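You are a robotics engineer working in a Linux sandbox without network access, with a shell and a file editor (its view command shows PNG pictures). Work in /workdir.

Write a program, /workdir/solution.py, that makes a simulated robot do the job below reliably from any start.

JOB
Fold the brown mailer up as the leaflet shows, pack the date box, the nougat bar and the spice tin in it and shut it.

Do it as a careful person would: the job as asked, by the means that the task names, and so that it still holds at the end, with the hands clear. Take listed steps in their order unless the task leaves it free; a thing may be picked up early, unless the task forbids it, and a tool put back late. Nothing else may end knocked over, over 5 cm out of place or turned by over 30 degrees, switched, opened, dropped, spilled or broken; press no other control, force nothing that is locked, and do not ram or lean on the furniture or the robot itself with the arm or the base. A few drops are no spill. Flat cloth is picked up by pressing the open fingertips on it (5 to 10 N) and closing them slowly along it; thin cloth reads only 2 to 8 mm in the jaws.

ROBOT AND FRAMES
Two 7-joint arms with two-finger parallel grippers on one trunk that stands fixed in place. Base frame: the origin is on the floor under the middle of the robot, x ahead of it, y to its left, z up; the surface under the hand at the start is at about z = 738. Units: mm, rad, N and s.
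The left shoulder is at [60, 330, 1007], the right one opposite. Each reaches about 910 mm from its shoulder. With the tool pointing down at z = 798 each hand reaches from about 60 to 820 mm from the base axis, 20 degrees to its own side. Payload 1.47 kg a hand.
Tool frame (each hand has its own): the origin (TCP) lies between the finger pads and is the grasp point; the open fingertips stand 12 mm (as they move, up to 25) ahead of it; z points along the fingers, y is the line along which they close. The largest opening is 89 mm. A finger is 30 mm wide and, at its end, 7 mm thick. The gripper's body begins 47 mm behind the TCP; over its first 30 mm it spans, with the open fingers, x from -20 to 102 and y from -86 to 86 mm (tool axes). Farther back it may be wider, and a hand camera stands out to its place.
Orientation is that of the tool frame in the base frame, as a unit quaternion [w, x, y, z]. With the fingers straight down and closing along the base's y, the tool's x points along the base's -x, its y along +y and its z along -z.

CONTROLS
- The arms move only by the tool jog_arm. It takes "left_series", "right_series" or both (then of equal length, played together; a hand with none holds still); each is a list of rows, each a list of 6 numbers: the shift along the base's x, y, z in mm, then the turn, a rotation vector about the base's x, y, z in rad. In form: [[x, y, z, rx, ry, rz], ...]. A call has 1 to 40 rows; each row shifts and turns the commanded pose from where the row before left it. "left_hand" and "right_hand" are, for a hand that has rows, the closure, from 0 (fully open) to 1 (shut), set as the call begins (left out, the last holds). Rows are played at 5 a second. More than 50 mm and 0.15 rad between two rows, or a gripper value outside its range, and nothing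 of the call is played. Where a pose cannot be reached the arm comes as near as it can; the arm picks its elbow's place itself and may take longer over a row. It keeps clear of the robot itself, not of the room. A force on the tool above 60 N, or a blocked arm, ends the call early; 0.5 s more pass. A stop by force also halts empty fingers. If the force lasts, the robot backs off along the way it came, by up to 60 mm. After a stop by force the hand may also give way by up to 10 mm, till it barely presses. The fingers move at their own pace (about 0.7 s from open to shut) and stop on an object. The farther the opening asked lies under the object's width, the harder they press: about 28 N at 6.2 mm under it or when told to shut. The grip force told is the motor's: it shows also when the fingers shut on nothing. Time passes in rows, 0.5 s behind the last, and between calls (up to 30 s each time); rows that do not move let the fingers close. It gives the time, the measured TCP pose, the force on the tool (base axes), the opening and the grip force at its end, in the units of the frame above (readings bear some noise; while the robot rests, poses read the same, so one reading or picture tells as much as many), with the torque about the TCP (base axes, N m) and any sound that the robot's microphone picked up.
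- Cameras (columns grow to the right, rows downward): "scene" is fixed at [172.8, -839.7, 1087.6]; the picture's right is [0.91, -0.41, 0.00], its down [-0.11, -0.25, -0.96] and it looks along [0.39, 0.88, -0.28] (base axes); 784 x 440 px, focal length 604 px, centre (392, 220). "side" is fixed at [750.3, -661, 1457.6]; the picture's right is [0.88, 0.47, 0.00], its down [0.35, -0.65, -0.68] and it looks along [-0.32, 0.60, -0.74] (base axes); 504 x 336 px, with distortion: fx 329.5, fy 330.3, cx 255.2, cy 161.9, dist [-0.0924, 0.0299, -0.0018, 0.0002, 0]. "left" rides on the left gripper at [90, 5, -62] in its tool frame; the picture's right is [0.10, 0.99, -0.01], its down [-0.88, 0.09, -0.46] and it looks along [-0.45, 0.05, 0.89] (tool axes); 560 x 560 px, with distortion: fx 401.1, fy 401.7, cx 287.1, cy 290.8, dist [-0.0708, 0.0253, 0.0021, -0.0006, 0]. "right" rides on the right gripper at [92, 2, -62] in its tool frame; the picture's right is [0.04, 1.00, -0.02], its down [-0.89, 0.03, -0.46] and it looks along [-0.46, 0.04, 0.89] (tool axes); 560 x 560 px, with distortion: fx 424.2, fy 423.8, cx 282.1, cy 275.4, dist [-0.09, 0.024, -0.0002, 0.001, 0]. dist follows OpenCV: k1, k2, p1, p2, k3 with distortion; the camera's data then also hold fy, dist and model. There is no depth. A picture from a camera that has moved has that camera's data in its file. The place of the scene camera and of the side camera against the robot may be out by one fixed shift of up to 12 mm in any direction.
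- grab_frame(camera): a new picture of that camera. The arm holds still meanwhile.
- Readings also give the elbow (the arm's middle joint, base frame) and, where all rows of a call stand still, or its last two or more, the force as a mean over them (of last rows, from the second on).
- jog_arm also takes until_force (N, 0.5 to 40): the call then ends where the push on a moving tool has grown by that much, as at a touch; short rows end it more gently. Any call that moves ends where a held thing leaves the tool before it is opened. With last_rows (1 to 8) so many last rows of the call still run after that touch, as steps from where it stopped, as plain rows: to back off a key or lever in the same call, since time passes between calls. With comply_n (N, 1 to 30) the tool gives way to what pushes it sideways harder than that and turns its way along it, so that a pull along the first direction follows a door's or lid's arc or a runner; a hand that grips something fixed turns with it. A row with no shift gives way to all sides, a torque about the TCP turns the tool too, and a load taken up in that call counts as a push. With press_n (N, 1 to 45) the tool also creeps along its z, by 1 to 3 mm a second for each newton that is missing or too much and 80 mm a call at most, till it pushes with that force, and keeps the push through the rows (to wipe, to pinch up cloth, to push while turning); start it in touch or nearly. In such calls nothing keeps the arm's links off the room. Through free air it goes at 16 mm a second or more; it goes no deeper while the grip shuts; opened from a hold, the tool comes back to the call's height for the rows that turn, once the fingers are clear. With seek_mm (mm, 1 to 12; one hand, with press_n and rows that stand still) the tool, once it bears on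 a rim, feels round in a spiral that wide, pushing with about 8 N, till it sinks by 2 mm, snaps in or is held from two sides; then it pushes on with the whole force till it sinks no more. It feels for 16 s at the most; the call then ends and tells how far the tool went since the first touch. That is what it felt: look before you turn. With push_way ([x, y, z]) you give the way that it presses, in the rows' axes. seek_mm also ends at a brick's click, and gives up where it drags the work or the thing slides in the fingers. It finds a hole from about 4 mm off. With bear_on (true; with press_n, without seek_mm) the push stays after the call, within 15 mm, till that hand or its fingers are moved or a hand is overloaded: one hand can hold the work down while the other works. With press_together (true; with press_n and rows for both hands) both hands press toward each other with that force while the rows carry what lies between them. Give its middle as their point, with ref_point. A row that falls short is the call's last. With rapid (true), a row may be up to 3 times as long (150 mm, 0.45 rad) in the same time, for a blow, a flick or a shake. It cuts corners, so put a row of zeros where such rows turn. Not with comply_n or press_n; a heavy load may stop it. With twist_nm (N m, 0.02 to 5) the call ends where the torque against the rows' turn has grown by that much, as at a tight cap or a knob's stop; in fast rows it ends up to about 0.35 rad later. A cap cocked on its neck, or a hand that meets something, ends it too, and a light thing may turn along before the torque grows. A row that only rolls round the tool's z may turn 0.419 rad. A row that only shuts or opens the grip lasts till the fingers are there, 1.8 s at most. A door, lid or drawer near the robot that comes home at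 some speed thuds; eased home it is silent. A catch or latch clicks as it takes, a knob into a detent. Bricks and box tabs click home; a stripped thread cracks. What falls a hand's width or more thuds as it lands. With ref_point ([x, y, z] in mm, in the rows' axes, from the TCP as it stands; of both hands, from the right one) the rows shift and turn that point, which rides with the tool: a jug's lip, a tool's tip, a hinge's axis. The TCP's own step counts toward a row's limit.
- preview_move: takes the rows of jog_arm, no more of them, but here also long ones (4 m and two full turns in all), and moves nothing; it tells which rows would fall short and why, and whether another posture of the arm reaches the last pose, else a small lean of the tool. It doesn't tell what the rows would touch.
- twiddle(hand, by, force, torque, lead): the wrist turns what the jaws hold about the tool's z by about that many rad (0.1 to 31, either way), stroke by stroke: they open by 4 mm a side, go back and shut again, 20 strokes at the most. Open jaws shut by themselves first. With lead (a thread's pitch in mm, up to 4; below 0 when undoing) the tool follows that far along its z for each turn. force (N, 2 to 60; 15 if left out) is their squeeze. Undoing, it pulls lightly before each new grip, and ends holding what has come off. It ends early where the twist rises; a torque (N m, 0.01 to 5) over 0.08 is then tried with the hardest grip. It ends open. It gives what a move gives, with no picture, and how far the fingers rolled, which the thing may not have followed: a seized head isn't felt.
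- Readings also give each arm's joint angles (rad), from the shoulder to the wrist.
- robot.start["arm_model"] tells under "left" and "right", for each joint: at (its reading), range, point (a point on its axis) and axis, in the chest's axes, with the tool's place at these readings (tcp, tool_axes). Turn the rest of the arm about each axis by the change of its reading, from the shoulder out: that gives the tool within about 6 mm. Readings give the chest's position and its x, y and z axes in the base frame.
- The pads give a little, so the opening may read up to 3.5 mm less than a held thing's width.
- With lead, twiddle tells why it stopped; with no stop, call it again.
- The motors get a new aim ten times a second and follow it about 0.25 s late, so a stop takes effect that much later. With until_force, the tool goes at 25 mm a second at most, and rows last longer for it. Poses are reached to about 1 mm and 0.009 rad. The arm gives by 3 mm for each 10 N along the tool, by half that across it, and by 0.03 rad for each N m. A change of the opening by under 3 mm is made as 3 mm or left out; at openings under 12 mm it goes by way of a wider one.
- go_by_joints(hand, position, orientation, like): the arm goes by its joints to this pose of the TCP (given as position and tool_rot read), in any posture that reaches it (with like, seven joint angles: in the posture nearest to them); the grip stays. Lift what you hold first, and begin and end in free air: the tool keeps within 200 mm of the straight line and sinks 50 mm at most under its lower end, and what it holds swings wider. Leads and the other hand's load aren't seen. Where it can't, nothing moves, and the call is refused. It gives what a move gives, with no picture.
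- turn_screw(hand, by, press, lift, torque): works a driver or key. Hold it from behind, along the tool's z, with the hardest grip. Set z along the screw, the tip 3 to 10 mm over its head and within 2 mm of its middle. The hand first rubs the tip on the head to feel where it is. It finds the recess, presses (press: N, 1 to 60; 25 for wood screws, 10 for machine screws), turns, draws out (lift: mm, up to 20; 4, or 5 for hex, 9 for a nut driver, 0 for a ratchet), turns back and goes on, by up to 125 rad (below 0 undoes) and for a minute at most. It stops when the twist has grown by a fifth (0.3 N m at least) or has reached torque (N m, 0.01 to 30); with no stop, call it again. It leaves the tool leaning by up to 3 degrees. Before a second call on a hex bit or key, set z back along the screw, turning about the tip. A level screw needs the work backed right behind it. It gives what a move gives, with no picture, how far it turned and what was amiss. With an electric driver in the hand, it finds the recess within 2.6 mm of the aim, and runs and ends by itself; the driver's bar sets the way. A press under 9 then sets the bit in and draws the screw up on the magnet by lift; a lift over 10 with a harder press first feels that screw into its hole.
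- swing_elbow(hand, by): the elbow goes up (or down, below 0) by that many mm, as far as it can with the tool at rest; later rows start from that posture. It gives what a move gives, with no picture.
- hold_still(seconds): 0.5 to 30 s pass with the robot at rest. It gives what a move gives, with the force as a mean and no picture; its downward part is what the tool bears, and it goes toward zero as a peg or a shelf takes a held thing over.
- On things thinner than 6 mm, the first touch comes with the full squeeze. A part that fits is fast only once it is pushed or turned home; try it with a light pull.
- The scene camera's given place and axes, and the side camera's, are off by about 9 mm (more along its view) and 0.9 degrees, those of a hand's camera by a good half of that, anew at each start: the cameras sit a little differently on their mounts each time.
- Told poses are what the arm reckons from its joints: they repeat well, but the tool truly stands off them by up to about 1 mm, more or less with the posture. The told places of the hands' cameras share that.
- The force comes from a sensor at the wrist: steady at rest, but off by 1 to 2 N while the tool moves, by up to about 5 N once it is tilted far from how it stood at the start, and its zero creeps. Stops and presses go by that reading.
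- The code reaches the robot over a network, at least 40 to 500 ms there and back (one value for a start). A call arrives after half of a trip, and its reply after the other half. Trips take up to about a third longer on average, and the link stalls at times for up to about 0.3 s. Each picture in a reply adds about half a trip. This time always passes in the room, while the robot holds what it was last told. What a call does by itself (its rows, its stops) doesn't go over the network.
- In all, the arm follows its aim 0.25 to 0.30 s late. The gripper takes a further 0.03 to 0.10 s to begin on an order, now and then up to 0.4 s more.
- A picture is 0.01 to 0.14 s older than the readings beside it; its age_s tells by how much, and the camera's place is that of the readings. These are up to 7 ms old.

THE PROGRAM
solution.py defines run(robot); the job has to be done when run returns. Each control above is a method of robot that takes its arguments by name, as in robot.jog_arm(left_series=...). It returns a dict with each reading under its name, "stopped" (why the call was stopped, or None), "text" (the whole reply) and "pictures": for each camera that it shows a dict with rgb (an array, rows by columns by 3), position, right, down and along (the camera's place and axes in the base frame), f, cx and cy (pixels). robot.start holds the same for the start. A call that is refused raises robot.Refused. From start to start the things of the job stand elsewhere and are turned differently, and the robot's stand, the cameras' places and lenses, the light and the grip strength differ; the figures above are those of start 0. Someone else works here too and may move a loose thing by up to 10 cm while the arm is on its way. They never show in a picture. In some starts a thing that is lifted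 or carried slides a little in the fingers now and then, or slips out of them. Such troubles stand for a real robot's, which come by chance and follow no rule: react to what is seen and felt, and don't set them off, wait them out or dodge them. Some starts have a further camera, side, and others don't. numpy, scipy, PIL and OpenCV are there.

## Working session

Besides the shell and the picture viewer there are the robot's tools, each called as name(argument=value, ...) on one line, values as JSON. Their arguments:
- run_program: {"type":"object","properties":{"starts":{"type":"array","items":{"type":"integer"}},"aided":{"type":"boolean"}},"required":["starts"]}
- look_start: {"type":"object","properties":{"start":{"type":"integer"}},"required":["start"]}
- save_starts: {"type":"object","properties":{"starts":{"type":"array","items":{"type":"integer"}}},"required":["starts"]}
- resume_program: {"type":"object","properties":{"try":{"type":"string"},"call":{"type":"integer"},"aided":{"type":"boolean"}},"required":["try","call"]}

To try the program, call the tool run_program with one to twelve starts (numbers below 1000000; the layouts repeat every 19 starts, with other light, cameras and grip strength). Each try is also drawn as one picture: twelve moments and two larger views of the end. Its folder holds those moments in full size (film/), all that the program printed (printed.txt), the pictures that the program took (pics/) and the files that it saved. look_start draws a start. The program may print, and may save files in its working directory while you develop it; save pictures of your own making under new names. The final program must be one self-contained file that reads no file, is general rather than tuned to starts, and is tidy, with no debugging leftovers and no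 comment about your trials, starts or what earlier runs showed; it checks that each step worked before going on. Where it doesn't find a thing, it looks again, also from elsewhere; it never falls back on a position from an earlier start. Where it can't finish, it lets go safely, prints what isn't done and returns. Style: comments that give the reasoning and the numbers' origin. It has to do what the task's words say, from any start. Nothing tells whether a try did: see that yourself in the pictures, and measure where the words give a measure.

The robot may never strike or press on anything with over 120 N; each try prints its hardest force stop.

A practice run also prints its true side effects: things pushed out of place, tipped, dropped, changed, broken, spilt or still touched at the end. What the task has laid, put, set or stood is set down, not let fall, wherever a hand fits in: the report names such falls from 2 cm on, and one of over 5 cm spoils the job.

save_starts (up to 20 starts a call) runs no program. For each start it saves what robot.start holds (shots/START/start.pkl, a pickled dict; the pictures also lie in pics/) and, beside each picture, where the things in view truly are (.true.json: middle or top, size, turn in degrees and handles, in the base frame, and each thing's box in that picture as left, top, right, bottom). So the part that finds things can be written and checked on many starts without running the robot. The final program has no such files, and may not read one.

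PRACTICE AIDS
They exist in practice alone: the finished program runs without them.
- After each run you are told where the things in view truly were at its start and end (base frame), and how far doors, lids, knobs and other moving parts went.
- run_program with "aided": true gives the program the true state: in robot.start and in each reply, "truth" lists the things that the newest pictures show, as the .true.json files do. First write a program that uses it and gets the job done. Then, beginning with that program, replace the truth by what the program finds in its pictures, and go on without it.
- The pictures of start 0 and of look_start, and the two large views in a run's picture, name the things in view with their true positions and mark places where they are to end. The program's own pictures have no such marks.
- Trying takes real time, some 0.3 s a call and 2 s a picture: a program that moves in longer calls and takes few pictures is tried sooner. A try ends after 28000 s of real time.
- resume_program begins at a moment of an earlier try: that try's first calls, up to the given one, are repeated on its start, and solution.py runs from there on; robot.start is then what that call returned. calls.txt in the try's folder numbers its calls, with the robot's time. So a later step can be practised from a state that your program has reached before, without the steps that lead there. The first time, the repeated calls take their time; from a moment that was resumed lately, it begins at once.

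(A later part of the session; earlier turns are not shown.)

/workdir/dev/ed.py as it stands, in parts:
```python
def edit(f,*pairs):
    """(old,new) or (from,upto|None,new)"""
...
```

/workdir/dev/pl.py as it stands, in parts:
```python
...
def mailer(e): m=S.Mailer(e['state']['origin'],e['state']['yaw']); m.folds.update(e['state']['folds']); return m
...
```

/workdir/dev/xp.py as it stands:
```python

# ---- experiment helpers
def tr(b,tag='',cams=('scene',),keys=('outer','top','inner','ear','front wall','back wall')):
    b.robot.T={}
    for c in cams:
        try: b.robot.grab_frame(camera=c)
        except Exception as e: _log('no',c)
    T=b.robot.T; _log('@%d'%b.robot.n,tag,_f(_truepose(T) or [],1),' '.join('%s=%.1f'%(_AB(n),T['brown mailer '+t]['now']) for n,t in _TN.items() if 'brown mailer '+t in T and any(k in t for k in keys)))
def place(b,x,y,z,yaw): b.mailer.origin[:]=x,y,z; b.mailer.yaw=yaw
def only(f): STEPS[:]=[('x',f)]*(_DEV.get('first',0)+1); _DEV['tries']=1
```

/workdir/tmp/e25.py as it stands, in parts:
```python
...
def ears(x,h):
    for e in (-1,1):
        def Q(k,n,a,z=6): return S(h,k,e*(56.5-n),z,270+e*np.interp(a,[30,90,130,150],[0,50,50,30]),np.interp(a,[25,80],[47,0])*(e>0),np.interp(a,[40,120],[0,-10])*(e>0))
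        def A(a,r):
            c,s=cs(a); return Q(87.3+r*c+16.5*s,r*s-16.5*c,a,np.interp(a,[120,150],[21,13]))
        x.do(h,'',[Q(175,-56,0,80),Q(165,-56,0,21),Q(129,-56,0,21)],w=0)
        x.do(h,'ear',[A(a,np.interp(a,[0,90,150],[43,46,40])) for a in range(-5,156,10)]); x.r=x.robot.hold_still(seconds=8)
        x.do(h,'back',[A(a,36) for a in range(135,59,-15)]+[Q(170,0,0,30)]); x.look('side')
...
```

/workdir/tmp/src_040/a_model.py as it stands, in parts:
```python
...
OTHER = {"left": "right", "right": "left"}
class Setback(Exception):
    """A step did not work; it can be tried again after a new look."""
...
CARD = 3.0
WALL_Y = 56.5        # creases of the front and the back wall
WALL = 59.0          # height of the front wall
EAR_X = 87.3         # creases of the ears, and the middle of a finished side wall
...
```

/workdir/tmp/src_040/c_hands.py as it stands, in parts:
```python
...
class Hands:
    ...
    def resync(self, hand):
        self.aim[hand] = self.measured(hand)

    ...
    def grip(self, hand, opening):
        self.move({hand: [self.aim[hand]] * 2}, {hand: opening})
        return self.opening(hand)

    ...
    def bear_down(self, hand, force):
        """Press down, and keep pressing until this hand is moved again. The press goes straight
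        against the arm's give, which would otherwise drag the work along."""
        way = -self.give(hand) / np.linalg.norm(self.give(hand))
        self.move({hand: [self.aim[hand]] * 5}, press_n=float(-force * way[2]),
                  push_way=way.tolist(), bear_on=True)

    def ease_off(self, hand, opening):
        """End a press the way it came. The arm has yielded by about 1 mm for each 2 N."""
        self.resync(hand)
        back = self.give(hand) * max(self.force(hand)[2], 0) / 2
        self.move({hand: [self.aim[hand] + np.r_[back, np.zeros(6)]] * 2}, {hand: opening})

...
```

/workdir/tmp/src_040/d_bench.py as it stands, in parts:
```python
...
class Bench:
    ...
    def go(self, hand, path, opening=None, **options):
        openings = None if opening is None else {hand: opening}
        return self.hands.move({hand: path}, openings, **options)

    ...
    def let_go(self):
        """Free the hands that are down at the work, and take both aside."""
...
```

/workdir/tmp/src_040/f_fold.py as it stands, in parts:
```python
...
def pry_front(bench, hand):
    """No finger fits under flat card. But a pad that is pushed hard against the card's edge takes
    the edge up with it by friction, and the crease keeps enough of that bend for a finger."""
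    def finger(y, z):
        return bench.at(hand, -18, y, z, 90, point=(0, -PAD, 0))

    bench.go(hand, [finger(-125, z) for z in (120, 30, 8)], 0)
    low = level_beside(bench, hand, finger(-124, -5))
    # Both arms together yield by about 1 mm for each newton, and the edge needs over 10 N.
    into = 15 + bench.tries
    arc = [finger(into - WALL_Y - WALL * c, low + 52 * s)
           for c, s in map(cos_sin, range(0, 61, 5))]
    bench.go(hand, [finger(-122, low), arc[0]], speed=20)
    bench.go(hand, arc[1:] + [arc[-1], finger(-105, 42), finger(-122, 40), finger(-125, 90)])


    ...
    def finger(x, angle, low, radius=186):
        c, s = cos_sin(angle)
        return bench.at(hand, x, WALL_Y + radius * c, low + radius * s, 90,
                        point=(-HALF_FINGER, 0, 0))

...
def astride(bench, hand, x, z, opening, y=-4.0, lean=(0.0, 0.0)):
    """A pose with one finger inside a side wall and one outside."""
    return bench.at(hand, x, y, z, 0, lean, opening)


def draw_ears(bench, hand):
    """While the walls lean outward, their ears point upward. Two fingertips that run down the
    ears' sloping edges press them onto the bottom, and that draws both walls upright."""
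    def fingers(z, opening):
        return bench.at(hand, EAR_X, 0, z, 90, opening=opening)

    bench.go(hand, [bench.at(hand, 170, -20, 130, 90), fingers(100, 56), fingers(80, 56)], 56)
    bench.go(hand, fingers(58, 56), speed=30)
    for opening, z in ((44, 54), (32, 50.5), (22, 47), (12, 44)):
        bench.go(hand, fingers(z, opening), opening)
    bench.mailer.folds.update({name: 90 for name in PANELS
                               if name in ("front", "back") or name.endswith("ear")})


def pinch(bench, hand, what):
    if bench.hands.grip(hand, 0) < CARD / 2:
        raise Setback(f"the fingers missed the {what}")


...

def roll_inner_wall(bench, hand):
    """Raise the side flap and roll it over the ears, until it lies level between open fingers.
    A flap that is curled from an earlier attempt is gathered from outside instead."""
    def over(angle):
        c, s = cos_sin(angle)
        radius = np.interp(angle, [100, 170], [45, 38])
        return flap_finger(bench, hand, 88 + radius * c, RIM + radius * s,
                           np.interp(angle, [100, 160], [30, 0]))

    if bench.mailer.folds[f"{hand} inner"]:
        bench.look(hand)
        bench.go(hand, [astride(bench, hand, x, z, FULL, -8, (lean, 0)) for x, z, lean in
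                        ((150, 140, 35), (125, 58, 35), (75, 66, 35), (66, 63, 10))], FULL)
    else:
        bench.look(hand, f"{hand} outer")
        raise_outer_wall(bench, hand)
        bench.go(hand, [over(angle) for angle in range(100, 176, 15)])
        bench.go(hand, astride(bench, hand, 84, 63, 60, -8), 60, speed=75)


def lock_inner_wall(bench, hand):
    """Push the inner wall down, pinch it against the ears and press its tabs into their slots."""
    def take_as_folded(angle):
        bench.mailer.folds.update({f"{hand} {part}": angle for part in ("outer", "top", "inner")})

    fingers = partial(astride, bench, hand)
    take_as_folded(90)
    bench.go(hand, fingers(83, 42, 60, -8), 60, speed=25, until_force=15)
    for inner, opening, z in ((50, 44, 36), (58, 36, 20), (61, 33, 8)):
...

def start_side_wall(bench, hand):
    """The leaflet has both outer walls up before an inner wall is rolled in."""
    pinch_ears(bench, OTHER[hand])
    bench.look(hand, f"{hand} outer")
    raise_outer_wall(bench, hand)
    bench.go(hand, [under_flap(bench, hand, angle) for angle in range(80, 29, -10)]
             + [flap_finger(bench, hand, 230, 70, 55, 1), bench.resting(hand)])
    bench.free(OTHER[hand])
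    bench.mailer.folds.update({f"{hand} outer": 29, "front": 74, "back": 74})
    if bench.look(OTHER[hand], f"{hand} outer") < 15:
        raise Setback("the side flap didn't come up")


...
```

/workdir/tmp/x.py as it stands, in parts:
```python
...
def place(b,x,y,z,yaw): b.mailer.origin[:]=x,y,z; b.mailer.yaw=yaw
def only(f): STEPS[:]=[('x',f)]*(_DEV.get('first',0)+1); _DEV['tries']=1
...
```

```bash
cd /workdir && cat > tmp/ed1.py <<'E'
import sys; sys.path.insert(0,'dev')
from ed import edit
edit('f_fold.py',
('def lock_inner_wall(bench, hand):','def start_side_wall(bench, hand):','''def slacken(bench, holder):
    """A front or back wall that leans in by a degree bars the inner wall's way. When the holding
    hand goes slack for a moment, it springs back as far as its ear lets it."""
    bench.hands.ease_off(holder, 14)
    pinch(bench, holder, "ears")
    bench.hands.bear_down(holder, 15)


def lower_inner_wall(bench, hand):
    """One fingertip pushes the level inner wall down into the box, which takes about 4 N."""
    for _ in range(3):
        if not bench.go(hand, astride(bench, hand, 83, 42, 60, -8), 60, until_force=7):
            break
        slacken(bench, OTHER[hand])
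    for inner, opening, z in ((50, 44, 36), (58, 36, 20), (61, 33, 8)):
        bench.go(hand, astride(bench, hand, inner + opening / 2, z, opening), opening, speed=40)


def lock_inner_wall(bench, hand):
    """Pinch the inner wall against the ears. Then the hand tilts until its palm lies on the wall's
    top, and presses the tabs into their slots while the slack jaws keep the wall from springing
    out."""
    fingers = partial(astride, bench, hand, opening=13)
    tilted = partial(fingers, EAR_X + 0.5, lean=(0, -35))
    for _ in range(3):
        bench.go(hand, [fingers(x, 8) for x in (80, 83, 85, 86, EAR_X, EAR_X)], 0)
        if bench.hands.opening(hand) < 2.5 * CARD:
            raise Setback("the side flap didn't come up")
        # Three layers of card are 10 mm thick. While the tabs drag on the bottom the jaws stay
        # wider than that, and rocking the hand frees them.
        for _ in range(3):
            if bench.hands.opening(hand) >= 11:
                bench.go(hand, [fingers(EAR_X, 9, lean=(6, 0))] * 2 + [fingers(EAR_X, 8)])
        bench.hands.grip(hand, 13)
        tilt = [fingers(EAR_X, 22), tilted(28, y=15), tilted(28, y=34)]
        bench.go(hand, tilt, speed=60)
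        bench.go(hand, tilted(0, y=34), speed=10, until_force=25)
        bench.go(hand, tilt[::-1], speed=60)
        if bench.hands.clicks[hand] >= 2:
            bench.mailer.folds.update({f"{hand} {part}": 90 for part in ("outer", "top", "inner")})
            return
        slacken(bench, OTHER[hand])
    raise Setback("the side wall's tabs didn't click home")


'''),
('''    roll_inner_wall(bench, hand)
    lock''','''    roll_inner_wall(bench, hand)
    lower_inner_wall(bench, hand)
    lock'''),
('''    into = 15 + bench.tries
    arc = [finger(into - WALL_Y - WALL * c, low + 52 * s)
           for c, s in map(cos_sin, range(0, 61, 5))]
    bench.go(hand, [finger(-122, low), arc[0]], speed=20)
    bench.go(hand, arc[1:] + [arc[-1], finger(-105, 42), finger(-122, 40), finger(-125, 90)])
''','''    # The pushing arm also yields upward, by a quarter as much, and would ride over the edge.
    into = 14 + (0, 2, -2, 1)[bench.tries]
    arc = [finger(into - WALL_Y - WALL * c, low - c * into / 4 + 54 * s)
           for c, s in map(cos_sin, range(0, 61, 5))]
    bench.go(hand, [*np.linspace(finger(-119, low), arc[0], 5), *arc, arc[-1],
                    finger(-105, 42), finger(-122, 40), finger(-125, 90)])
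'''))
E
python tmp/ed1.py; cat dev/ed.py
cat > tmp/x1.py <<'E'
def x(b):
    place(b,503.7,-2.2,741.7,88.2); hand='right'; b.hands.aim[hand]=astride(b,hand,EAR_X,8,20)
    b.hands.aim['left'][6:]=astride(b,'left',EAR_X,4.6,16)[6:]; b.hands.resync('left')
    lock_inner_wall(b,hand); b.let_go()
only(x)
E
cat dev/xp.py tmp/x1.py > tmp/x.py; dev/mk first=9 run=040_start10 extra=tmp/x.py spy=lock_inner_wall,slacken; grep -n "def start_side_wall" src/f_fold.py
```

```text
def edit(f,*pairs):
    """(old,new) or (from,upto|None,new)"""
    f='/workdir/src/'+f; s=open(f).read()
    for p in pairs:
        if len(p)==2:
            assert s.count(p[0])==1,(f,p[0],s.count(p[0])); s=s.replace(*p)
        else:
            a=s.index(p[0]); b=s.index(p[1],a) if p[1] else len(s); s=s[:a]+p[2]+s[b:]
    open(f,'w').write(s)
resume at call 260
300:def start_side_wall(bench, hand):
```

resume_program(try="040_start10", call=288, aided=true)

```text
start 10: the program ran to its end; ended at 767 s after 65 calls; force stops 0; side effects: none; picture: runs/047_start10/film.png
truly, at the start (base frame, mm): brown mailer middle [449.0, -32.0, 744.0], turned 169.0 degrees; date box middle [589.0, -384.0, 751.0], turned 119.0 degrees; brown mailer inside top [448.0, -36.0, 745.0], turned 169.0 degrees; nougat bar middle [487.0, 230.0, 751.0], turned 127.0 degrees; spice tin middle [440.0, -409.0, 752.0], turned -105.0 degrees; brown mailer tuck flap middle [400.0, -277.0, 744.0], turned to -0.0 degrees (shut 90.0, open 0.0); brown mailer left lid wing middle [514.0, -219.0, 744.0], turned to 0.0 degrees (shut 90.0, open 0.0); brown mailer lid middle [415.0, -199.0, 744.0], turned to -0.0 degrees (shut 90.0, open 0.0); brown mailer front wall middle [466.0, 51.0, 744.0], turned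 to 0.0 degrees (shut 90.0, open 0.0); brown mailer left back ear middle [542.0, -137.0, 744.0], turned to 0.0 degrees (shut 90.0, open 0.0); brown mailer back wall middle [432.0, -116.0, 744.0], turned to -0.0 degrees (shut 90.0, open 0.0); brown mailer right lid wing middle [317.0, -179.0, 744.0], turned to 0.0 degrees (shut 90.0, open 0.0); brown mailer right front ear middle [356.0, 72.0, 744.0], turned to -0.0 degrees (shut 90.0, open 0.0); brown mailer left front ear middle [576.0, 28.0, 744.0], turned to -0.0 degrees (shut 90.0, open 0.0); brown mailer right outer wall middle [331.0, -9.0, 744.0], turned to -0.0 degrees (shut 90.0, open 0.0); brown mailer left outer wall middle [567.0, -56.0, 744.0], turned to -0.0 degrees (shut 90.0, open 0.0)
truly, at the end (base frame, mm): brown mailer middle [507.0, -26.0, 744.0], turned 87.0 degrees; date box middle [589.0, -384.0, 751.0], turned 119.0 degrees; brown mailer inside top [503.0, -26.0, 745.0], turned 87.0 degrees; nougat bar middle [406.0, 312.0, 751.0], turned 45.0 degrees; spice tin middle [440.0, -409.0, 752.0], turned -105.0 degrees; brown mailer left wall top middle [500.0, -152.0, 793.0], turned to 46.7 degrees (shut 90.0, open 0.0); brown mailer right inner wall middle [517.0, 149.0, 783.0], turned to 1.0 degrees (shut 90.0, open 0.0); brown mailer left inner wall middle [502.0, -125.0, 804.0], turned to 65.0 degrees (shut 90.0, open 0.0); brown mailer left lid wing middle [416.0, -122.0, 854.0], turned to -0.1 degrees (shut 90.0, open 0.0); brown mailer left front ear middle [542.0, -118.0, 777.0], turned to 83.7 degrees (shut 90.0, open 0.0); brown mailer left outer wall middle [501.0, -135.0, 767.0], turned to 51.2 degrees (shut 90.0, open 0.0); brown mailer right wall top middle [516.0, 121.0, 769.0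], turned to 0.9 degrees (shut 90.0, open 0.0); brown mailer right lid wing middle [427.0, 80.0, 854.0], turned to 0.1 degrees (shut 90.0, open 0.0); brown mailer left back ear middle [463.0, -113.0, 777.0], turned to 84.8 degrees (shut 90.0, open 0.0); brown mailer right outer wall middle [514.0, 91.0, 756.0], turned to 24.3 degrees (shut 90.0, open 0.0); brown mailer right front ear middle [552.0, 60.0, 777.0], turned to 88.1 degrees (shut 90.0, open 0.0)
truly, parts that move: brown mailer tuck flap turns from 90 (shut) to 0 (open) degrees: -0 at the start, -0 to -0 on the way, -0 at the end; brown mailer left lid wing turns from 90 (shut) to 0 (open) degrees: 0 at the start, -0.1 to 0 on the way, -0.1 at the end; brown mailer lid turns from 90 (shut) to 0 (open) degrees: -0 at the start, -0.4 to -0 on the way, -0.4 at the end; brown mailer front wall turns from 90 (shut) to 0 (open) degrees: 0 at the start, 0 to 91.5 on the way, 82.1 at the end; brown mailer left back ear turns from 90 (shut) to 0 (open) degrees: 0 at the start, 0 to 89.7 on the way, 84.8 at the end; brown mailer back wall turns from 90 (shut) to 0 (open) degrees: -0 at the start, -0 to 88.6 on the way, 82.1 at the end; brown mailer right lid wing turns from 90 (shut) to 0 (open) degrees: 0 at the start, 0 to 0.1 on the way, 0.1 at the end; brown mailer right front ear turns from 90 (shut) to 0 (open) degrees: -0 at the start, -0 to 90.4 on the way, 88.1 at the end
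Setback while trying to x: the side wall's tabs didn't click home
```

```bash
cd /workdir && cut -c1-150 runs/047_start10/log.txt
```

```text
== 9 x (try 0) call 260 t689
 261 lock_inner_wall:1324 t691 L[88.9 -3.7 4.7]F[-0 -1 15]w3.2/25 R[-86.6 -3.3 7.3]F[0 -0 -1]w9.2/28 
      ~ F=91.5 B=88.4 LO=19.6 RO=90.0 RT=69.3 RI=110.7
 264 lock_inner_wall:1332/grip t693 L[88.9 -3.6 4.6]F[-1 -0 14]w3.2/25 R[-86.3 -3.9 7.2]F[1 1 -1]w13.2/0.5 
      ~ F=91.5 B=88.5 LO=19.6 RO=89.9 RT=68.9 RI=108.6
 267 lock_inner_wall:1334 t697 L[88.8 -3.5 4.7]F[-1 -1 14]w2.8/25 R[-87.0 34.7 27.3]F[1 -1 -0]w13.6/0.7 
      ~ F=91.5 B=88.5 LO=19.6 RO=89.8 RT=69.4 RI=108.5
 270 lock_inner_wall:1335 t700 L[88.8 -3.5 4.7]F[-0 0 16]w2.8/25 R[-86.4 32.1 17.3]F[-1 1 2]w13.2/0.2 stopped in row 11 (right hand): touch
      ~ F=91.5 B=88.5 LO=19.6 RO=89.8 RT=69.6
 273 lock_inner_wall:1336 t704 L[88.5 -3.5 4.5]F[-1 -1 14]w3.2/25 R[-86.3 -3.8 21.6]F[2 2 -1]w13.6/1.3 
      ~ F=91.5 B=88.6 LO=19.6 RO=89.7 RT=69.6 RI=106.5
 276 ease_off:571 t706 L[88.1 -2.7 4.6]F[-2 -1 4]w14.4/0 
 277 pinch:1226/grip t712 L[88.1 -2.8 5.2]F[-1 1 6]w3.2/1.8 
 278 slacken:1304/bear_down t714 L[88.2 -2.8 4.5]F[-1 2 15]w3.2/2.4 
      ~ LO=17.8 RO=89.6 RT=69.6 RI=106.0
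 281 lock_inner_wall:1324 t716 L[88.5 -2.7 4.4]F[-1 0 13]w3.2/2.8 R[-87.3 -4.1 21.3]F[-7 14 28]w9.2/28 
      ~ LO=17.4 RO=90.0 RT=69.6 RI=110.5
 284 lock_inner_wall:1332/grip t720 L[88.5 -2.8 4.4]F[-1 2 15]w3.2/2.2 R[-87.0 -4.2 21.2]F[1 0 -1]w13.6/0.9 
      ~ LO=16.9 RO=89.7 RT=68.6 RI=107.7
 287 lock_inner_wall:1334 t723 L[88.5 -2.8 4.4]F[-1 2 15]w3.2/2.6 R[-87.4 34.0 27.2]F[1 -1 -1]w13.6/0.6 
      ~ F=91.4 B=82.4 LO=16.0 RO=89.8 RT=68.0 RI=108.7
 290 lock_inner_wall:1335 t727 L[88.5 -2.8 4.3]F[-2 0 16]w3.2/2.6 R[-86.6 31.3 17.8]F[-1 4 4]w13.2/0.1 stopped in row 11 (right hand): touch
      ~ F=91.5 B=82.6 LO=15.3 RO=89.7 RT=69.6
 293 lock_inner_wall:1336 t730 L[88.4 -2.8 4.2]F[-2 -1 13]w3.2/2.3 R[-86.4 -3.8 21.6]F[2 1 -1]w13.6/1.1 
      ~ F=91.4 B=82.6 LO=14.2 RO=89.6 RT=68.7 RI=106.0
 296 ease_off:571 t732 L[88.1 -2.7 4.6]F[-2 1 5]w14.4/0.1 
 297 pinch:1226/grip t734 L[89.1 -2.9 5.0]F[-0 3 7]w3.2/26 
 298 slacken:1304/bear_down t736 L[88.9 -3.0 4.8]F[-2 1 14]w3.2/25 
      ~ LBE=88.0 LO=13.2 RO=89.6 RT=68.9 RI=105.3
 301 lock_inner_wall:1324 t739 L[88.9 -3.0 4.7]F[-2 0 14]w3.2/25 R[-88.1 -4.2 21.2]F[-8 11 25]w9.6/28 
      ~ LBE=88.0 LO=13.2 RO=90.0 RT=69.7 RI=110.4
 304 lock_inner_wall:1332/grip t742 L[88.8 -3.0 4.7]F[-1 2 15]w3.2/25 R[-87.8 -4.3 21.4]F[1 0 -1]w13.6/0.1 
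      ~ LO=13.2 RO=89.8 RT=69.1 RI=107.2
 307 lock_inner_wall:1334 t745 L[88.7 -3.1 4.6]F[-2 -0 13]w3.2/25 R[-87.4 33.8 28.5]F[2 -1 -1]w13.6/1.1 
      ~ F=91.5 B=82.7 LO=13.2 RO=89.7 RT=68.5 RI=107.3
 310 lock_inner_wall:1335 t749 L[88.8 -3.0 4.6]F[-2 0 14]w3.2/25 R[-86.3 32.8 18.5]F[-0 3 2]w13.2/0.9 stopped in row 11 (right hand): touch
      ~ F=91.5 B=82.8 LO=13.3 RO=89.6 RT=69.9
 313 lock_inner_wall:1336 t752 L[88.4 -3.1 4.5]F[-2 -1 13]w3.2/26 R[-87.0 -4.5 22.0]F[1 0 -1]w13.2/0.2 
      ~ F=91.5 B=82.8 LBE=87.8 LO=13.3 RO=89.6 RT=69.8 RI=105.3
 316 ease_off:571 t754 L[87.8 -2.9 4.7]F[-3 0 5]w14.4/0 
 317 pinch:1226/grip t756 L[88.8 -3.1 5.0]F[-0 2 8]w3.6/25 
 318 slacken:1304/bear_down t758 L[88.6 -3.1 4.8]F[-1 2 14]w3.6/25 
      ~ LFE=88.0 LBE=87.3 LO=13.0 RO=89.6 RT=69.7 RI=104.8
## Setback while trying to x: the side wall's tabs didn't click home
 321 ease_off:571 t760 L[88.7 -2.9 4.5]F[-1 1 6]w22.4/0.1 
 322 free:693/lift t762 L[89.6 -2.5 93.4]F[0 0 0]w22.0/0 
 323 ease_off:571 t763 R[-87.3 -4.3 22.5]F[1 1 0]w32.0/0 
 324 free:693/lift t765 R[-87.4 -4.1 112.0]F[-1 0 -1]w32.0/0.2 
 325 let_go:707 t767 L[231.3 -29.0 148.8]F[-0 0 0]w22.0/0.1 R[-229.0 -44.1 149.1]F[0 1 -1]w31.6/0.1 
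## dev stop
## end t767 real 202 cpu 1
```

```bash
cd /workdir
cat > tmp/ed1.py <<'E'
import sys; sys.path.insert(0,'dev')
from ed import edit
edit('f_fold.py',
('((44, 54), (32, 50.5), (22, 47), (12, 44))','((44, 54), (32, 50.5))'),
('''        slacken(bench, OTHER[hand])
    raise Setback("the side wall's''','''        bench.go(hand, fingers(EAR_X, 8))
    raise Setback("the side wall's'''))
E
python tmp/ed1.py; dev/mk first=9 last=9 tries=1 run=040_start5 spy=draw_ears,pinch,lower_inner_wall,lock_inner_wall,slacken
```

```text
resume at call 251
```

resume_program(try="040_start5", call=251, aided=true)

```text
start 5: the program ran to its end; ended at 650 s after 62 calls; force stops 0; side effects: none; picture: runs/048_start5/film.png
truly, at the start (base frame, mm): brown mailer middle [557.0, -170.0, 741.0], turned 107.0 degrees; date box middle [741.0, 158.0, 749.0], turned 44.0 degrees; brown mailer inside top [554.0, -171.0, 743.0], turned 107.0 degrees; nougat bar middle [605.0, -447.0, 748.0], turned 112.0 degrees; spice tin middle [380.0, -446.0, 749.0], turned -45.0 degrees; brown mailer right inner wall middle [502.0, 6.0, 741.0], turned to 0.0 degrees (shut 90.0, open 0.0); brown mailer right wall top middle [512.0, -24.0, 741.0], turned to 0.0 degrees (shut 90.0, open 0.0); brown mailer right outer wall middle [522.0, -55.0, 741.0], turned to -0.0 degrees (shut 90.0, open 0.0); brown mailer right back ear middle [444.0, -88.0, 741.0], turned to 0.0 degrees (shut 90.0, open 0.0); brown mailer left lid wing middle [425.0, -317.0, 741.0], turned to 0.0 degrees (shut 90.0, open 0.0); brown mailer right front ear middle [604.0, -37.0, 741.0], turned to -0.0 degrees (shut 90.0, open 0.0); brown mailer right lid wing middle [365.0, -124.0, 741.0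], turned to 0.0 degrees (shut 90.0, open 0.0); brown mailer tuck flap middle [319.0, -244.0, 741.0], turned to -0.0 degrees (shut 90.0, open 0.0); brown mailer left back ear middle [511.0, -302.0, 741.0], turned to 0.0 degrees (shut 90.0, open 0.0); brown mailer lid middle [396.0, -220.0, 741.0], turned to -0.0 degrees (shut 90.0, open 0.0); brown mailer back wall middle [476.0, -195.0, 741.0], turned to -0.0 degrees (shut 90.0, open 0.0)
truly, at the end (base frame, mm): brown mailer middle [503.0, 2.0, 741.0], turned 85.0 degrees; date box middle [708.0, 251.0, 749.0], turned -45.0 degrees; nougat bar middle [605.0, -447.0, 748.0], turned 112.0 degrees; spice tin middle [380.0, -446.0, 749.0], turned -45.0 degrees; brown mailer right inner wall middle [518.0, 173.0, 787.0], turned to 1.1 degrees (shut 90.0, open 0.0); brown mailer right lid wing middle [450.0, 108.0, 855.0], turned to -0.6 degrees (shut 90.0, open 0.0); brown mailer right wall top middle [516.0, 146.0, 771.0], turned to 1.0 degrees (shut 90.0, open 0.0); brown mailer left lid wing middle [432.0, -93.0, 855.0], turned to -0.1 degrees (shut 90.0, open 0.0); brown mailer left wall top middle [495.0, -86.0, 799.0], turned to 89.6 degrees (shut 90.0, open 0.0); brown mailer right outer wall middle [514.0, 118.0, 755.0], turned to 28.9 degrees (shut 90.0, open 0.0); brown mailer left front ear middle [528.0, -88.0, 770.0], turned to 89.5 degrees (shut 90.0, open 0.0); brown mailer right front ear middle [543.0, 86.0, 770.0], turned to 90.5 degrees (shut 90.0, open 0.0); brown mailer left outer wall middle [495.0, -89.0, 770.0], turned to 89.5 degrees (shut 90.0, open 0.0); brown mailer right back ear middle [478.0, 92.0, 770.0], turned to 88.7 degrees (shut 90.0, open 0.0); brown mailer left inner wall middle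 [496.0, -82.0, 771.0], turned to 89.7 degrees (shut 90.0, open 0.0); brown mailer left back ear middle [463.0, -82.0, 770.0], turned to 89.5 degrees (shut 90.0, open 0.0)
truly, parts that move: brown mailer right inner wall turns from 90 (shut) to 0 (open) degrees: 0 at the start, 0 to 1.4 on the way, 1.1 at the end; brown mailer right wall top turns from 90 (shut) to 0 (open) degrees: 0 at the start, 0 to 1.3 on the way, 1 at the end; brown mailer right outer wall turns from 90 (shut) to 0 (open) degrees: -0 at the start, -0 to 39.7 on the way, 28.9 at the end; brown mailer right back ear turns from 90 (shut) to 0 (open) degrees: 0 at the start, 0 to 90.7 on the way, 88.7 at the end; brown mailer left lid wing turns from 90 (shut) to 0 (open) degrees: 0 at the start, -0.1 to 0 on the way, -0.1 at the end; brown mailer right front ear turns from 90 (shut) to 0 (open) degrees: -0 at the start, -0 to 90.6 on the way, 90.5 at the end; brown mailer right lid wing turns from 90 (shut) to 0 (open) degrees: 0 at the start, -0.6 to 0 on the way, -0.6 at the end; brown mailer tuck flap turns from 90 (shut) to 0 (open) degrees: -0 at the start, -0 to 1 on the way, 1 at the end
The mailer is folded, packed and shut.
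```

```bash
cd /workdir && cut -c1-150 runs/048_start5/log.txt; dev/mk first=3 last=4 tries=3 run=040_start1
```

```text
== 9 fold the right side wall (try 0) call 251 t581
 252 pinch_ears:1233/look t583 R[-149.6 -0.1 256.3]F[-0 0 -0]w88.3/0.1 
@253 look [506.0 1.4 739.6 84.6] err[1.0 0.6 -0.3] sh[0.84 0.84 0.84 0.84] F=74 B=74 LO=40(40)
 254 draw_ears:1217 t586 R[-87.4 0.1 79.3]F[-0 0 0]w56.4/0 
      ~ F=73.1 B=74.6
 257 draw_ears:1218 t588 R[-87.3 0.2 58.3]F[-0 0 2]w56.8/0.4 
      ~ F=73.8 B=74.2
 260 draw_ears:1220 t589 R[-87.1 0.2 55.1]F[-1 1 4]w43.5/0 
      ~ F=79.4 B=80.9
 263 draw_ears:1220 t591 R[-87.0 -0.1 51.6]F[0 -0 4]w31.2/0 
      ~ F=85.8 B=85.2
 266 pinch_ears:1236 t594 L[86.9 -0.4 30.6]F[0 0 1]w40.1/0.1 
 267 pinch_ears:1238 t596 L[87.3 -1.0 6.4]F[1 0 4]w16.0/0.6 
 268 pinch:1226/grip t597 L[87.1 -0.4 5.5]F[0 -1 3]w2.9/25 
      ~ F=85.8 LO=25.9
 271 pinch_ears:1240/lift t600 R[-86.8 0.3 130.0]F[-0 0 -0]w31.2/0 
 272 roll_inner_wall:1293/look t601 R[-149.9 -0.2 256.9]F[-0 0 -0]w88.7/0 
@273 look [506.9 0.7 739.6 83.8] err[2.2 -0.2 -1.0] sh[0.39 0.40 0.39 0.40] F=90(86) B=90(86) LO=40(26)
 274 raise_outer_wall:1269 t609 R[-237.6 -8.4 16.6]F[1 1 0]w0.0/23 
 275 raise_outer_wall:1272 t610 L[89.1 2.1 5.9]F[0 0 1]w2.9/25 
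 276 raise_outer_wall:1273 t611 R[-200.4 -8.0 16.1]F[1 0 -0]w0.0/23 
 277 raise_outer_wall:1274 t612 L[87.8 1.8 5.6]F[1 -0 2]w2.9/25 R[-190.0 -7.7 39.5]F[1 1 -1]w0.0/23 
 278 raise_outer_wall:1275/bear_down t614 L[88.2 1.8 5.1]F[0 -1 13]w2.9/25 
 279 raise_outer_wall:1276 t618 L[88.6 2.4 3.9]F[0 -2 14]w3.2/25 R[-97.5 -8.6 100.8]F[0 -0 -0]w0.0/23 
 280 roll_inner_wall:1295 t620 L[88.7 2.6 3.8]F[0 -1 14]w2.9/25 R[-56.8 -7.4 64.7]F[-0 1 2]w0.0/22 
 281 roll_inner_wall:1296 t621 L[88.7 2.6 3.8]F[1 -1 14]w2.9/25 R[-85.0 -7.9 63.6]F[0 -0 1]w60.0/0.2 
 282 lower_inner_wall:1310 t623 L[88.6 2.6 3.8]F[1 -1 15]w3.2/25 R[-83.0 -7.9 43.4]F[-0 0 3]w60.4/0.2 
      ~ LO=22.6 RO=89.3 RT=98.6 RI=20.2
 285 lower_inner_wall:1314 t624 L[88.6 2.7 3.8]F[1 -1 14]w3.2/25 R[-72.6 -3.7 36.5]F[0 0 2]w44.5/1.1 
      ~ LO=22.5 RO=89.0 RT=98.2 RI=26.4
 288 lower_inner_wall:1314 t626 L[88.6 2.7 3.7]F[1 -1 14]w3.2/25 R[-76.3 -4.3 20.9]F[1 -0 1]w36.9/0.7 
      ~ F=87.7 LO=22.5 RO=90.2 RT=99.1 RI=47.7
 291 lower_inner_wall:1314 t628 L[88.5 2.7 3.7]F[0 -1 14]w3.2/25 R[-77.8 -3.5 7.8]F[1 1 1]w32.9/0.9 
      ~ F=87.7 B=88.0 LO=22.5 RO=90.0 RT=98.9 RI=58.1
 294 lock_inner_wall:1324 t630 L[89.0 2.5 3.7]F[1 -2 15]w3.2/24 R[-86.5 -3.5 8.0]F[2 1 -0]w9.7/28 
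      ~ F=87.7 B=88.0 LO=21.6 RO=89.9 RT=72.4 RI=107.8
 297 lock_inner_wall:1332/grip t632 L[88.6 2.6 3.6]F[1 -1 14]w3.2/25 R[-88.0 -3.9 7.9]F[-0 0 -0]w13.1/0.1 heard: click, click
      ~ F=87.8 B=88.2 LO=21.6 RO=89.6 RT=80.2 RI=99.2
 300 lock_inner_wall:1334 t635 L[87.9 3.5 3.5]F[0 1 15]w3.2/25 R[-88.4 33.6 27.5]F[1 -1 1]w13.7/0.5 
      ~ B=88.3 LO=21.5 RO=89.6 RT=82.7 RI=96.6
 303 lock_inner_wall:1335 t639 L[88.0 3.4 3.4]F[-1 -1 13]w3.2/25 R[-86.3 31.0 15.1]F[-1 1 4]w13.1/0 stopped in row 13 (right hand): touch
      ~ B=88.3 LO=21.3 RO=89.7 RT=90.9 RI=88.3
 306 lock_inner_wall:1336 t642 L[88.1 3.4 3.4]F[-1 -1 13]w3.2/25 R[-87.5 -4.2 21.4]F[-0 0 -0]w13.1/0 
      ~ F=88.0 LO=20.8 RO=89.5 RT=90.7 RI=88.5
 309 ease_off:571 t644 L[86.8 3.3 4.0]F[-2 -0 7]w21.7/0.3 
 310 free:693/lift t645 L[88.8 4.7 90.0]F[0 0 0]w20.7/0.1 
 311 ease_off:571 t646 R[-87.2 -4.1 21.5]F[-0 0 -0]w31.2/0.1 
 312 free:693/lift t648 R[-87.7 -4.2 111.8]F[-0 0 -0]w31.2/0.1 
 313 let_go:707 t650 L[232.3 -8.4 149.3]F[0 0 0]w20.7/0 R[-224.9 -58.1 149.2]F[0 0 -0]w31.2/0.1 
## The mailer is folded, packed and shut.
## end t650 real 181 cpu 2
resume at call 124
```

resume_program(try="040_start1", call=192, aided=true)

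```text
start 1: the program ran to its end; ended at 360 s after 24 calls; force stops 0; side effects: none; picture: runs/049_start1/film.png
truly, at the start (base frame, mm): brown mailer middle [469.0, 206.0, 747.0], turned -30.0 degrees; date box middle [834.0, -16.0, 754.0], turned -46.0 degrees; brown mailer inside top [471.0, 209.0, 748.0], turned -30.0 degrees; nougat bar middle [423.0, 543.0, 754.0], turned 79.0 degrees; spice tin middle [584.0, -13.0, 754.0], turned -34.0 degrees; brown mailer left back ear middle [413.0, 334.0, 747.0], turned to 0.0 degrees (shut 90.0, open 0.0); brown mailer left lid wing middle [466.0, 403.0, 747.0], turned to 0.0 degrees (shut 90.0, open 0.0); brown mailer left outer wall middle [365.0, 265.0, 747.0], turned to -0.0 degrees (shut 90.0, open 0.0); brown mailer left wall top middle [337.0, 281.0, 747.0], turned to -0.0 degrees (shut 90.0, open 0.0); brown mailer left inner wall middle [309.0, 296.0, 747.0], turned to -0.0 degrees (shut 90.0, open 0.0); brown mailer back wall middle [511.0, 280.0, 747.0], turned to -0.0 degrees (shut 90.0, open 0.0); brown mailer lid middle [553.0, 353.0, 747.0], turned to -0.0 degrees (shut 90.0, open 0.0); brown mailer left front ear middle [330.0, 188.0, 747.0], turned to -0.0 degrees (shut 90.0, open 0.0); brown mailer tuck flap middle [592.0, 423.0, 747.0], turned to -0.0 degrees (shut 90.0, open 0.0); brown mailer front wall middle [427.0, 131.0, 747.0], turned to 0.0 degrees (shut 90.0, open 0.0); brown mailer right back ear middle [608.0, 223.0, 747.0], turned to 0.0 degrees (shut 90.0, open 0.0)
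truly, at the end (base frame, mm): brown mailer middle [509.0, -1.0, 747.0], turned 90.0 degrees; date box middle [711.0, 248.0, 754.0], turned -45.0 degrees; brown mailer inside top [505.0, -1.0, 748.0], turned 90.0 degrees; nougat bar middle [423.0, 543.0, 754.0], turned 79.0 degrees; spice tin middle [710.0, -259.0, 754.0], turned -19.0 degrees; brown mailer right inner wall middle [510.0, 183.0, 747.0], turned to 0.0 degrees (shut 90.0, open 0.0); brown mailer left inner wall middle [507.0, -186.0, 747.0], turned to 0.0 degrees (shut 90.0, open 0.0); brown mailer right wall top middle [510.0, 151.0, 747.0], turned to 0.0 degrees (shut 90.0, open 0.0); brown mailer left wall top middle [507.0, -154.0, 747.0], turned to 0.0 degrees (shut 90.0, open 0.0); brown mailer left outer wall middle [508.0, -121.0, 747.0], turned to 0.0 degrees (shut 90.0, open 0.0); brown mailer right outer wall middle [510.0, 119.0, 747.0], turned to 0.0 degrees (shut 90.0, open 0.0); brown mailer left front ear middle [592.0, -114.0, 747.0], turned to 0.2 degrees (shut 90.0, open 0.0); brown mailer right front ear middle [594.0, 110.0, 747.0], turned to 0.0 degrees (shut 90.0, open 0.0); brown mailer right back ear middle [426.0, 112.0, 747.0], turned to 0.9 degrees (shut 90.0, open 0.0); brown mailer left back ear middle [424.0, -113.0, 747.0], turned to 0.0 degrees (shut 90.0, open 0.0); brown mailer front wall middle [594.0, -2.0, 747.0], turned to 0.0 degrees (shut 90.0, open 0.0)
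truly, parts that move: brown mailer left back ear turns from 90 (shut) to 0 (open) degrees: 0 at the start, 0 to 0 on the way, 0 at the end; brown mailer left lid wing turns from 90 (shut) to 0 (open) degrees: 0 at the start, 0 to 0 on the way, 0 at the end; brown mailer left outer wall turns from 90 (shut) to 0 (open) degrees: -0 at the start, -1.9 to -0 on the way, 0 at the end; brown mailer left wall top turns from 90 (shut) to 0 (open) degrees: -0 at the start, -0 to -0 on the way, 0 at the end; brown mailer left inner wall turns from 90 (shut) to 0 (open) degrees: -0 at the start, -0 to -0 on the way, 0 at the end; brown mailer back wall turns from 90 (shut) to 0 (open) degrees: -0 at the start, -0 to -0 on the way, -0 at the end; brown mailer lid turns from 90 (shut) to 0 (open) degrees: -0 at the start, -0 to -0 on the way, 0 at the end; brown mailer left front ear turns from 90 (shut) to 0 (open) degrees: -0 at the start, -0.2 to 0.2 on the way, 0.2 at the end
Setback while trying to lift the front wall's edge: the mailer doesn't show as it should
Setback while trying to lift the front wall's edge: the mailer doesn't show as it should
Setback while trying to lift the front wall's edge: the mailer doesn't show as it should
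```

```bash
cd /workdir && grep "pry\|look \|==\|##" runs/049_start1/log.txt | grep -v "/look" | cut -c1-150
```

```text
== 3 lift the front wall's edge (try 0) call 124 t325
@131 look [506.4 -0.1 741.7 90.7] err[-2.4 1.3 1.3] sh[0.25 0.26 0.28 0.28 0.27 0.28] 
## Setback while trying to lift the front wall's edge: the mailer doesn't show as it should
== 3 lift the front wall's edge (try 1) call 132 t338
@139 look [506.4 -0.1 741.7 90.7] err[-2.4 1.3 1.3] sh[0.27 0.27 0.28 0.28 0.27 0.24] 
## Setback while trying to lift the front wall's edge: the mailer doesn't show as it should
== 3 lift the front wall's edge (try 2) call 140 t349
@147 look [506.4 -0.1 741.7 90.7] err[-2.4 1.3 1.3] sh[0.26 0.26 0.28 0.28 0.27 0.27] 
## Setback while trying to lift the front wall's edge: the mailer doesn't show as it should
## dev stop
## end t360 real 38 cpu 2
```

```bash
cd /workdir && sed -i "s#glob.glob('runs/'+o\['run'\]+'\*')\[0\]#sorted(glob.glob('runs/'+o['run']+'*'))[0]#" dev/mk && sed -i 's#/workdir/runs/$1\*/log.txt#$(ls /workdir/runs/$1/log.txt 2>/dev/null || ls /workdir/runs/$1*/log.txt)#' dev/st && dev/mk first=3 last=4 tries=3 run=040_start1
```

```text
resume at call 192
```

resume_program(try="040_start1", call=192, aided=true)

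```text
start 1: the program ran to its end; ended at 405 s after 34 calls; force stops 0; side effects: none; picture: runs/050_start1/film.png
truly, at the start (base frame, mm): brown mailer middle [469.0, 206.0, 747.0], turned -30.0 degrees; date box middle [834.0, -16.0, 754.0], turned -46.0 degrees; brown mailer inside top [471.0, 209.0, 748.0], turned -30.0 degrees; nougat bar middle [423.0, 543.0, 754.0], turned 79.0 degrees; spice tin middle [584.0, -13.0, 754.0], turned -34.0 degrees; brown mailer left back ear middle [413.0, 334.0, 747.0], turned to 0.0 degrees (shut 90.0, open 0.0); brown mailer left lid wing middle [466.0, 403.0, 747.0], turned to 0.0 degrees (shut 90.0, open 0.0); brown mailer left outer wall middle [365.0, 265.0, 747.0], turned to -0.0 degrees (shut 90.0, open 0.0); brown mailer left wall top middle [337.0, 281.0, 747.0], turned to -0.0 degrees (shut 90.0, open 0.0); brown mailer left inner wall middle [309.0, 296.0, 747.0], turned to -0.0 degrees (shut 90.0, open 0.0); brown mailer back wall middle [511.0, 280.0, 747.0], turned to -0.0 degrees (shut 90.0, open 0.0); brown mailer lid middle [553.0, 353.0, 747.0], turned to -0.0 degrees (shut 90.0, open 0.0); brown mailer left front ear middle [330.0, 188.0, 747.0], turned to -0.0 degrees (shut 90.0, open 0.0); brown mailer tuck flap middle [592.0, 423.0, 747.0], turned to -0.0 degrees (shut 90.0, open 0.0); brown mailer front wall middle [427.0, 131.0, 747.0], turned to 0.0 degrees (shut 90.0, open 0.0); brown mailer right back ear middle [608.0, 223.0, 747.0], turned to 0.0 degrees (shut 90.0, open 0.0)
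truly, at the end (base frame, mm): brown mailer middle [506.0, -1.0, 747.0], turned 86.0 degrees; date box middle [711.0, 248.0, 754.0], turned -45.0 degrees; brown mailer inside top [502.0, -1.0, 748.0], turned 86.0 degrees; nougat bar middle [423.0, 543.0, 754.0], turned 79.0 degrees; spice tin middle [710.0, -259.0, 754.0], turned -19.0 degrees; brown mailer right inner wall middle [518.0, 182.0, 747.0], turned to 0.0 degrees (shut 90.0, open 0.0); brown mailer left inner wall middle [495.0, -185.0, 747.0], turned to 0.0 degrees (shut 90.0, open 0.0); brown mailer right wall top middle [516.0, 151.0, 747.0], turned to 0.0 degrees (shut 90.0, open 0.0); brown mailer left wall top middle [497.0, -153.0, 747.0], turned to 0.0 degrees (shut 90.0, open 0.0); brown mailer left front ear middle [580.0, -119.0, 759.0], turned to 0.2 degrees (shut 90.0, open 0.0); brown mailer right outer wall middle [514.0, 118.0, 747.0], turned to 0.3 degrees (shut 90.0, open 0.0); brown mailer left outer wall middle [499.0, -121.0, 747.0], turned to 0.0 degrees (shut 90.0, open 0.0); brown mailer right front ear middle [594.0, 106.0, 759.0], turned to 0.0 degrees (shut 90.0, open 0.0); brown mailer right back ear middle [430.0, 116.0, 754.0], turned to 0.8 degrees (shut 90.0, open 0.0); brown mailer left back ear middle [416.0, -108.0, 753.0], turned to 0.0 degrees (shut 90.0, open 0.0); brown mailer right lid wing middle [346.0, 110.0, 774.0], turned to 0.4 degrees (shut 90.0, open 0.0)
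truly, parts that move: brown mailer left back ear turns from 90 (shut) to 0 (open) degrees: 0 at the start, 0 to 0 on the way, 0 at the end; brown mailer left lid wing turns from 90 (shut) to 0 (open) degrees: 0 at the start, 0 to 0 on the way, 0 at the end; brown mailer left outer wall turns from 90 (shut) to 0 (open) degrees: -0 at the start, -0 to 0.1 on the way, 0 at the end; brown mailer left wall top turns from 90 (shut) to 0 (open) degrees: -0 at the start, -0 to -0 on the way, 0 at the end; brown mailer left inner wall turns from 90 (shut) to 0 (open) degrees: -0 at the start, -0 to -0 on the way, 0 at the end; brown mailer back wall turns from 90 (shut) to 0 (open) degrees: -0 at the start, -0 to 14 on the way, 14 at the end; brown mailer lid turns from 90 (shut) to 0 (open) degrees: -0 at the start, -2 to -0 on the way, 0 at the end; brown mailer left front ear turns from 90 (shut) to 0 (open) degrees: -0 at the start, -0 to 0.2 on the way, 0.2 at the end
The mailer is folded, packed and shut.
```

```bash
cd /workdir && grep "pry\|look \|==\|##" runs/050_start1/log.txt | grep -v "/look" | cut -c1-150; sed -i 's/((44, 54), (32, 50.5))/((44, 54),)/' src/f_fold.py; dev/mk first=9 last=10 tries=1 run=040_start5 spy=draw_ears,lower_inner_wall,lock_inner_wall,slacken;  sed -i 's/((44, 54),)/((44, 54), (32, 50.5))/' src/f_fold.py
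```

```text
== 3 lift the front wall's edge (try 0) call 192 t325
@195 look [507.8 -1.8 745.7 89.2] err[-1.0 -0.5 -0.2] sh[0.68 0.68] 
@199 look [507.0 -2.2 745.7 89.3] err[-1.6 -0.8 -0.4] sh[0.50 0.50 0.50 0.50] 
 200 pry_front:1094 t344 L[51.4 4.3 7.0]F[-4 2 31]w90.0/2.4 R[16.5 -132.1 7.0]F[0 -0 -0]w0.0/22 
 202 pry_front:1101 t351 L[52.1 7.0 6.7]F[-1 7 36]w90.0/2.1 R[18.2 -131.4 89.3]F[-0 0 -0]w0.0/22 
@205 look [503.4 -1.8 745.7 88.0] err[-1.4 -1.0 -0.2] sh[0.50 0.50 0.50 0.50] F=26(27)
== 4 lift the lid's edge (try 0) call 209 t366
@211 look [507.0 -1.1 745.7 88.6] err[-0.9 -0.4 -0.1] sh[0.68 0.68] F=26(27)
@215 look [506.3 -1.9 745.7 88.8] err[-1.3 -1.1 -0.2] sh[0.55 0.58 0.55 0.58] F=27(27)
 216 pry_lid:1112 t380 L[-6.3 32.7 2.3]F[-1 -3 30]w89.6/0.7 R[-98.1 238.9 6.1]F[0 -0 -0]w0.0/22 
 218 pry_lid:1116 t384 L[-5.0 33.8 1.8]F[3 -1 32]w90.0/2.2 R[-80.8 242.2 -8.9]F[-8 1 1]w0.0/22 
 219 pry_lid:1117 t390 L[-4.4 33.9 1.6]F[4 -0 33]w90.0/1.8 R[-144.1 216.7 85.5]F[-0 0 -0]w0.0/22 
@222 look [504.7 -1.2 745.7 86.0] err[-1.5 -1.0 -0.1] sh[0.57 0.63 0.57 0.63] F=27(27) B=16(14)
## The mailer is folded, packed and shut.
## end t405 real 126 cpu 2
resume at call 251
```

resume_program(try="040_start5", call=251, aided=true)

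```text
start 5: the program ran to its end; ended at 685 s after 101 calls; force stops 0; side effects: parcel left side is still touched; parcel left inner is still touched; parcel front is still touched; picture: runs/051_start5/film.png
truly, at the start (base frame, mm): brown mailer middle [557.0, -170.0, 741.0], turned 107.0 degrees; date box middle [741.0, 158.0, 749.0], turned 44.0 degrees; brown mailer inside top [554.0, -171.0, 743.0], turned 107.0 degrees; nougat bar middle [605.0, -447.0, 748.0], turned 112.0 degrees; spice tin middle [380.0, -446.0, 749.0], turned -45.0 degrees; brown mailer right inner wall middle [502.0, 6.0, 741.0], turned to 0.0 degrees (shut 90.0, open 0.0); brown mailer right wall top middle [512.0, -24.0, 741.0], turned to 0.0 degrees (shut 90.0, open 0.0); brown mailer right outer wall middle [522.0, -55.0, 741.0], turned to -0.0 degrees (shut 90.0, open 0.0); brown mailer right back ear middle [444.0, -88.0, 741.0], turned to 0.0 degrees (shut 90.0, open 0.0); brown mailer left lid wing middle [425.0, -317.0, 741.0], turned to 0.0 degrees (shut 90.0, open 0.0); brown mailer right front ear middle [604.0, -37.0, 741.0], turned to -0.0 degrees (shut 90.0, open 0.0); brown mailer right lid wing middle [365.0, -124.0, 741.0], turned to 0.0 degrees (shut 90.0, open 0.0); brown mailer tuck flap middle [319.0, -244.0, 741.0], turned to -0.0 degrees (shut 90.0, open 0.0); brown mailer left back ear middle [511.0, -302.0, 741.0], turned to 0.0 degrees (shut 90.0, open 0.0); brown mailer lid middle [396.0, -220.0, 741.0], turned to -0.0 degrees (shut 90.0, open 0.0); brown mailer back wall middle [476.0, -195.0, 741.0], turned to -0.0 degrees (shut 90.0, open 0.0)
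truly, at the end (base frame, mm): brown mailer middle [596.0, -174.0, 841.0], turned 65.0 degrees; date box middle [708.0, 251.0, 749.0], turned -45.0 degrees; brown mailer inside top [593.0, -173.0, 838.0], turned 65.0 degrees; nougat bar middle [605.0, -447.0, 748.0], turned 112.0 degrees; spice tin middle [380.0, -446.0, 749.0], turned -45.0 degrees; brown mailer left front ear middle [555.0, -232.0, 912.0], turned to 89.1 degrees (shut 90.0, open 0.0); brown mailer left wall top middle [514.0, -222.0, 892.0], turned to 54.0 degrees (shut 90.0, open 0.0); brown mailer left outer wall middle [537.0, -239.0, 880.0], turned to 88.4 degrees (shut 90.0, open 0.0); brown mailer left inner wall middle [538.0, -216.0, 877.0], turned to 93.5 degrees (shut 90.0, open 0.0); brown mailer left back ear middle [517.0, -236.0, 847.0], turned to 89.1 degrees (shut 90.0, open 0.0); brown mailer front wall middle [606.0, -156.0, 906.0], turned to 78.5 degrees (shut 90.0, open 0.0); brown mailer left lid wing middle [429.0, -211.0, 847.0], turned to -0.1 degrees (shut 90.0, open 0.0); brown mailer back wall middle [542.0, -163.0, 799.0], turned to 78.5 degrees (shut 90.0, open 0.0); brown mailer lid middle [471.0, -124.0, 817.0], turned to -1.6 degrees (shut 90.0, open 0.0); brown mailer right front ear middle [626.0, -79.0, 860.0], turned to 87.7 degrees (shut 90.0, open 0.0); brown mailer right back ear middle [588.0, -84.0, 795.0], turned to 88.4 degrees (shut 90.0, open 0.0)
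truly, parts that move: brown mailer right inner wall turns from 90 (shut) to 0 (open) degrees: 0 at the start, 0 to 1.4 on the way, 1.1 at the end; brown mailer right wall top turns from 90 (shut) to 0 (open) degrees: 0 at the start, 0 to 1.3 on the way, 1 at the end; brown mailer right outer wall turns from 90 (shut) to 0 (open) degrees: -0 at the start, -0 to 39.7 on the way, 28.8 at the end; brown mailer right back ear turns from 90 (shut) to 0 (open) degrees: 0 at the start, 0 to 91.5 on the way, 88.4 at the end; brown mailer left lid wing turns from 90 (shut) to 0 (open) degrees: 0 at the start, -0.1 to 0 on the way, -0.1 at the end; brown mailer right front ear turns from 90 (shut) to 0 (open) degrees: -0 at the start, -0 to 91.5 on the way, 87.7 at the end; brown mailer right lid wing turns from 90 (shut) to 0 (open) degrees: 0 at the start, -0.6 to 0 on the way, -0.6 at the end; brown mailer tuck flap turns from 90 (shut) to 0 (open) degrees: -0 at the start, -0 to 1 on the way, 1 at the end
Setback while trying to fold the right side wall: the side wall's tabs didn't click home
```

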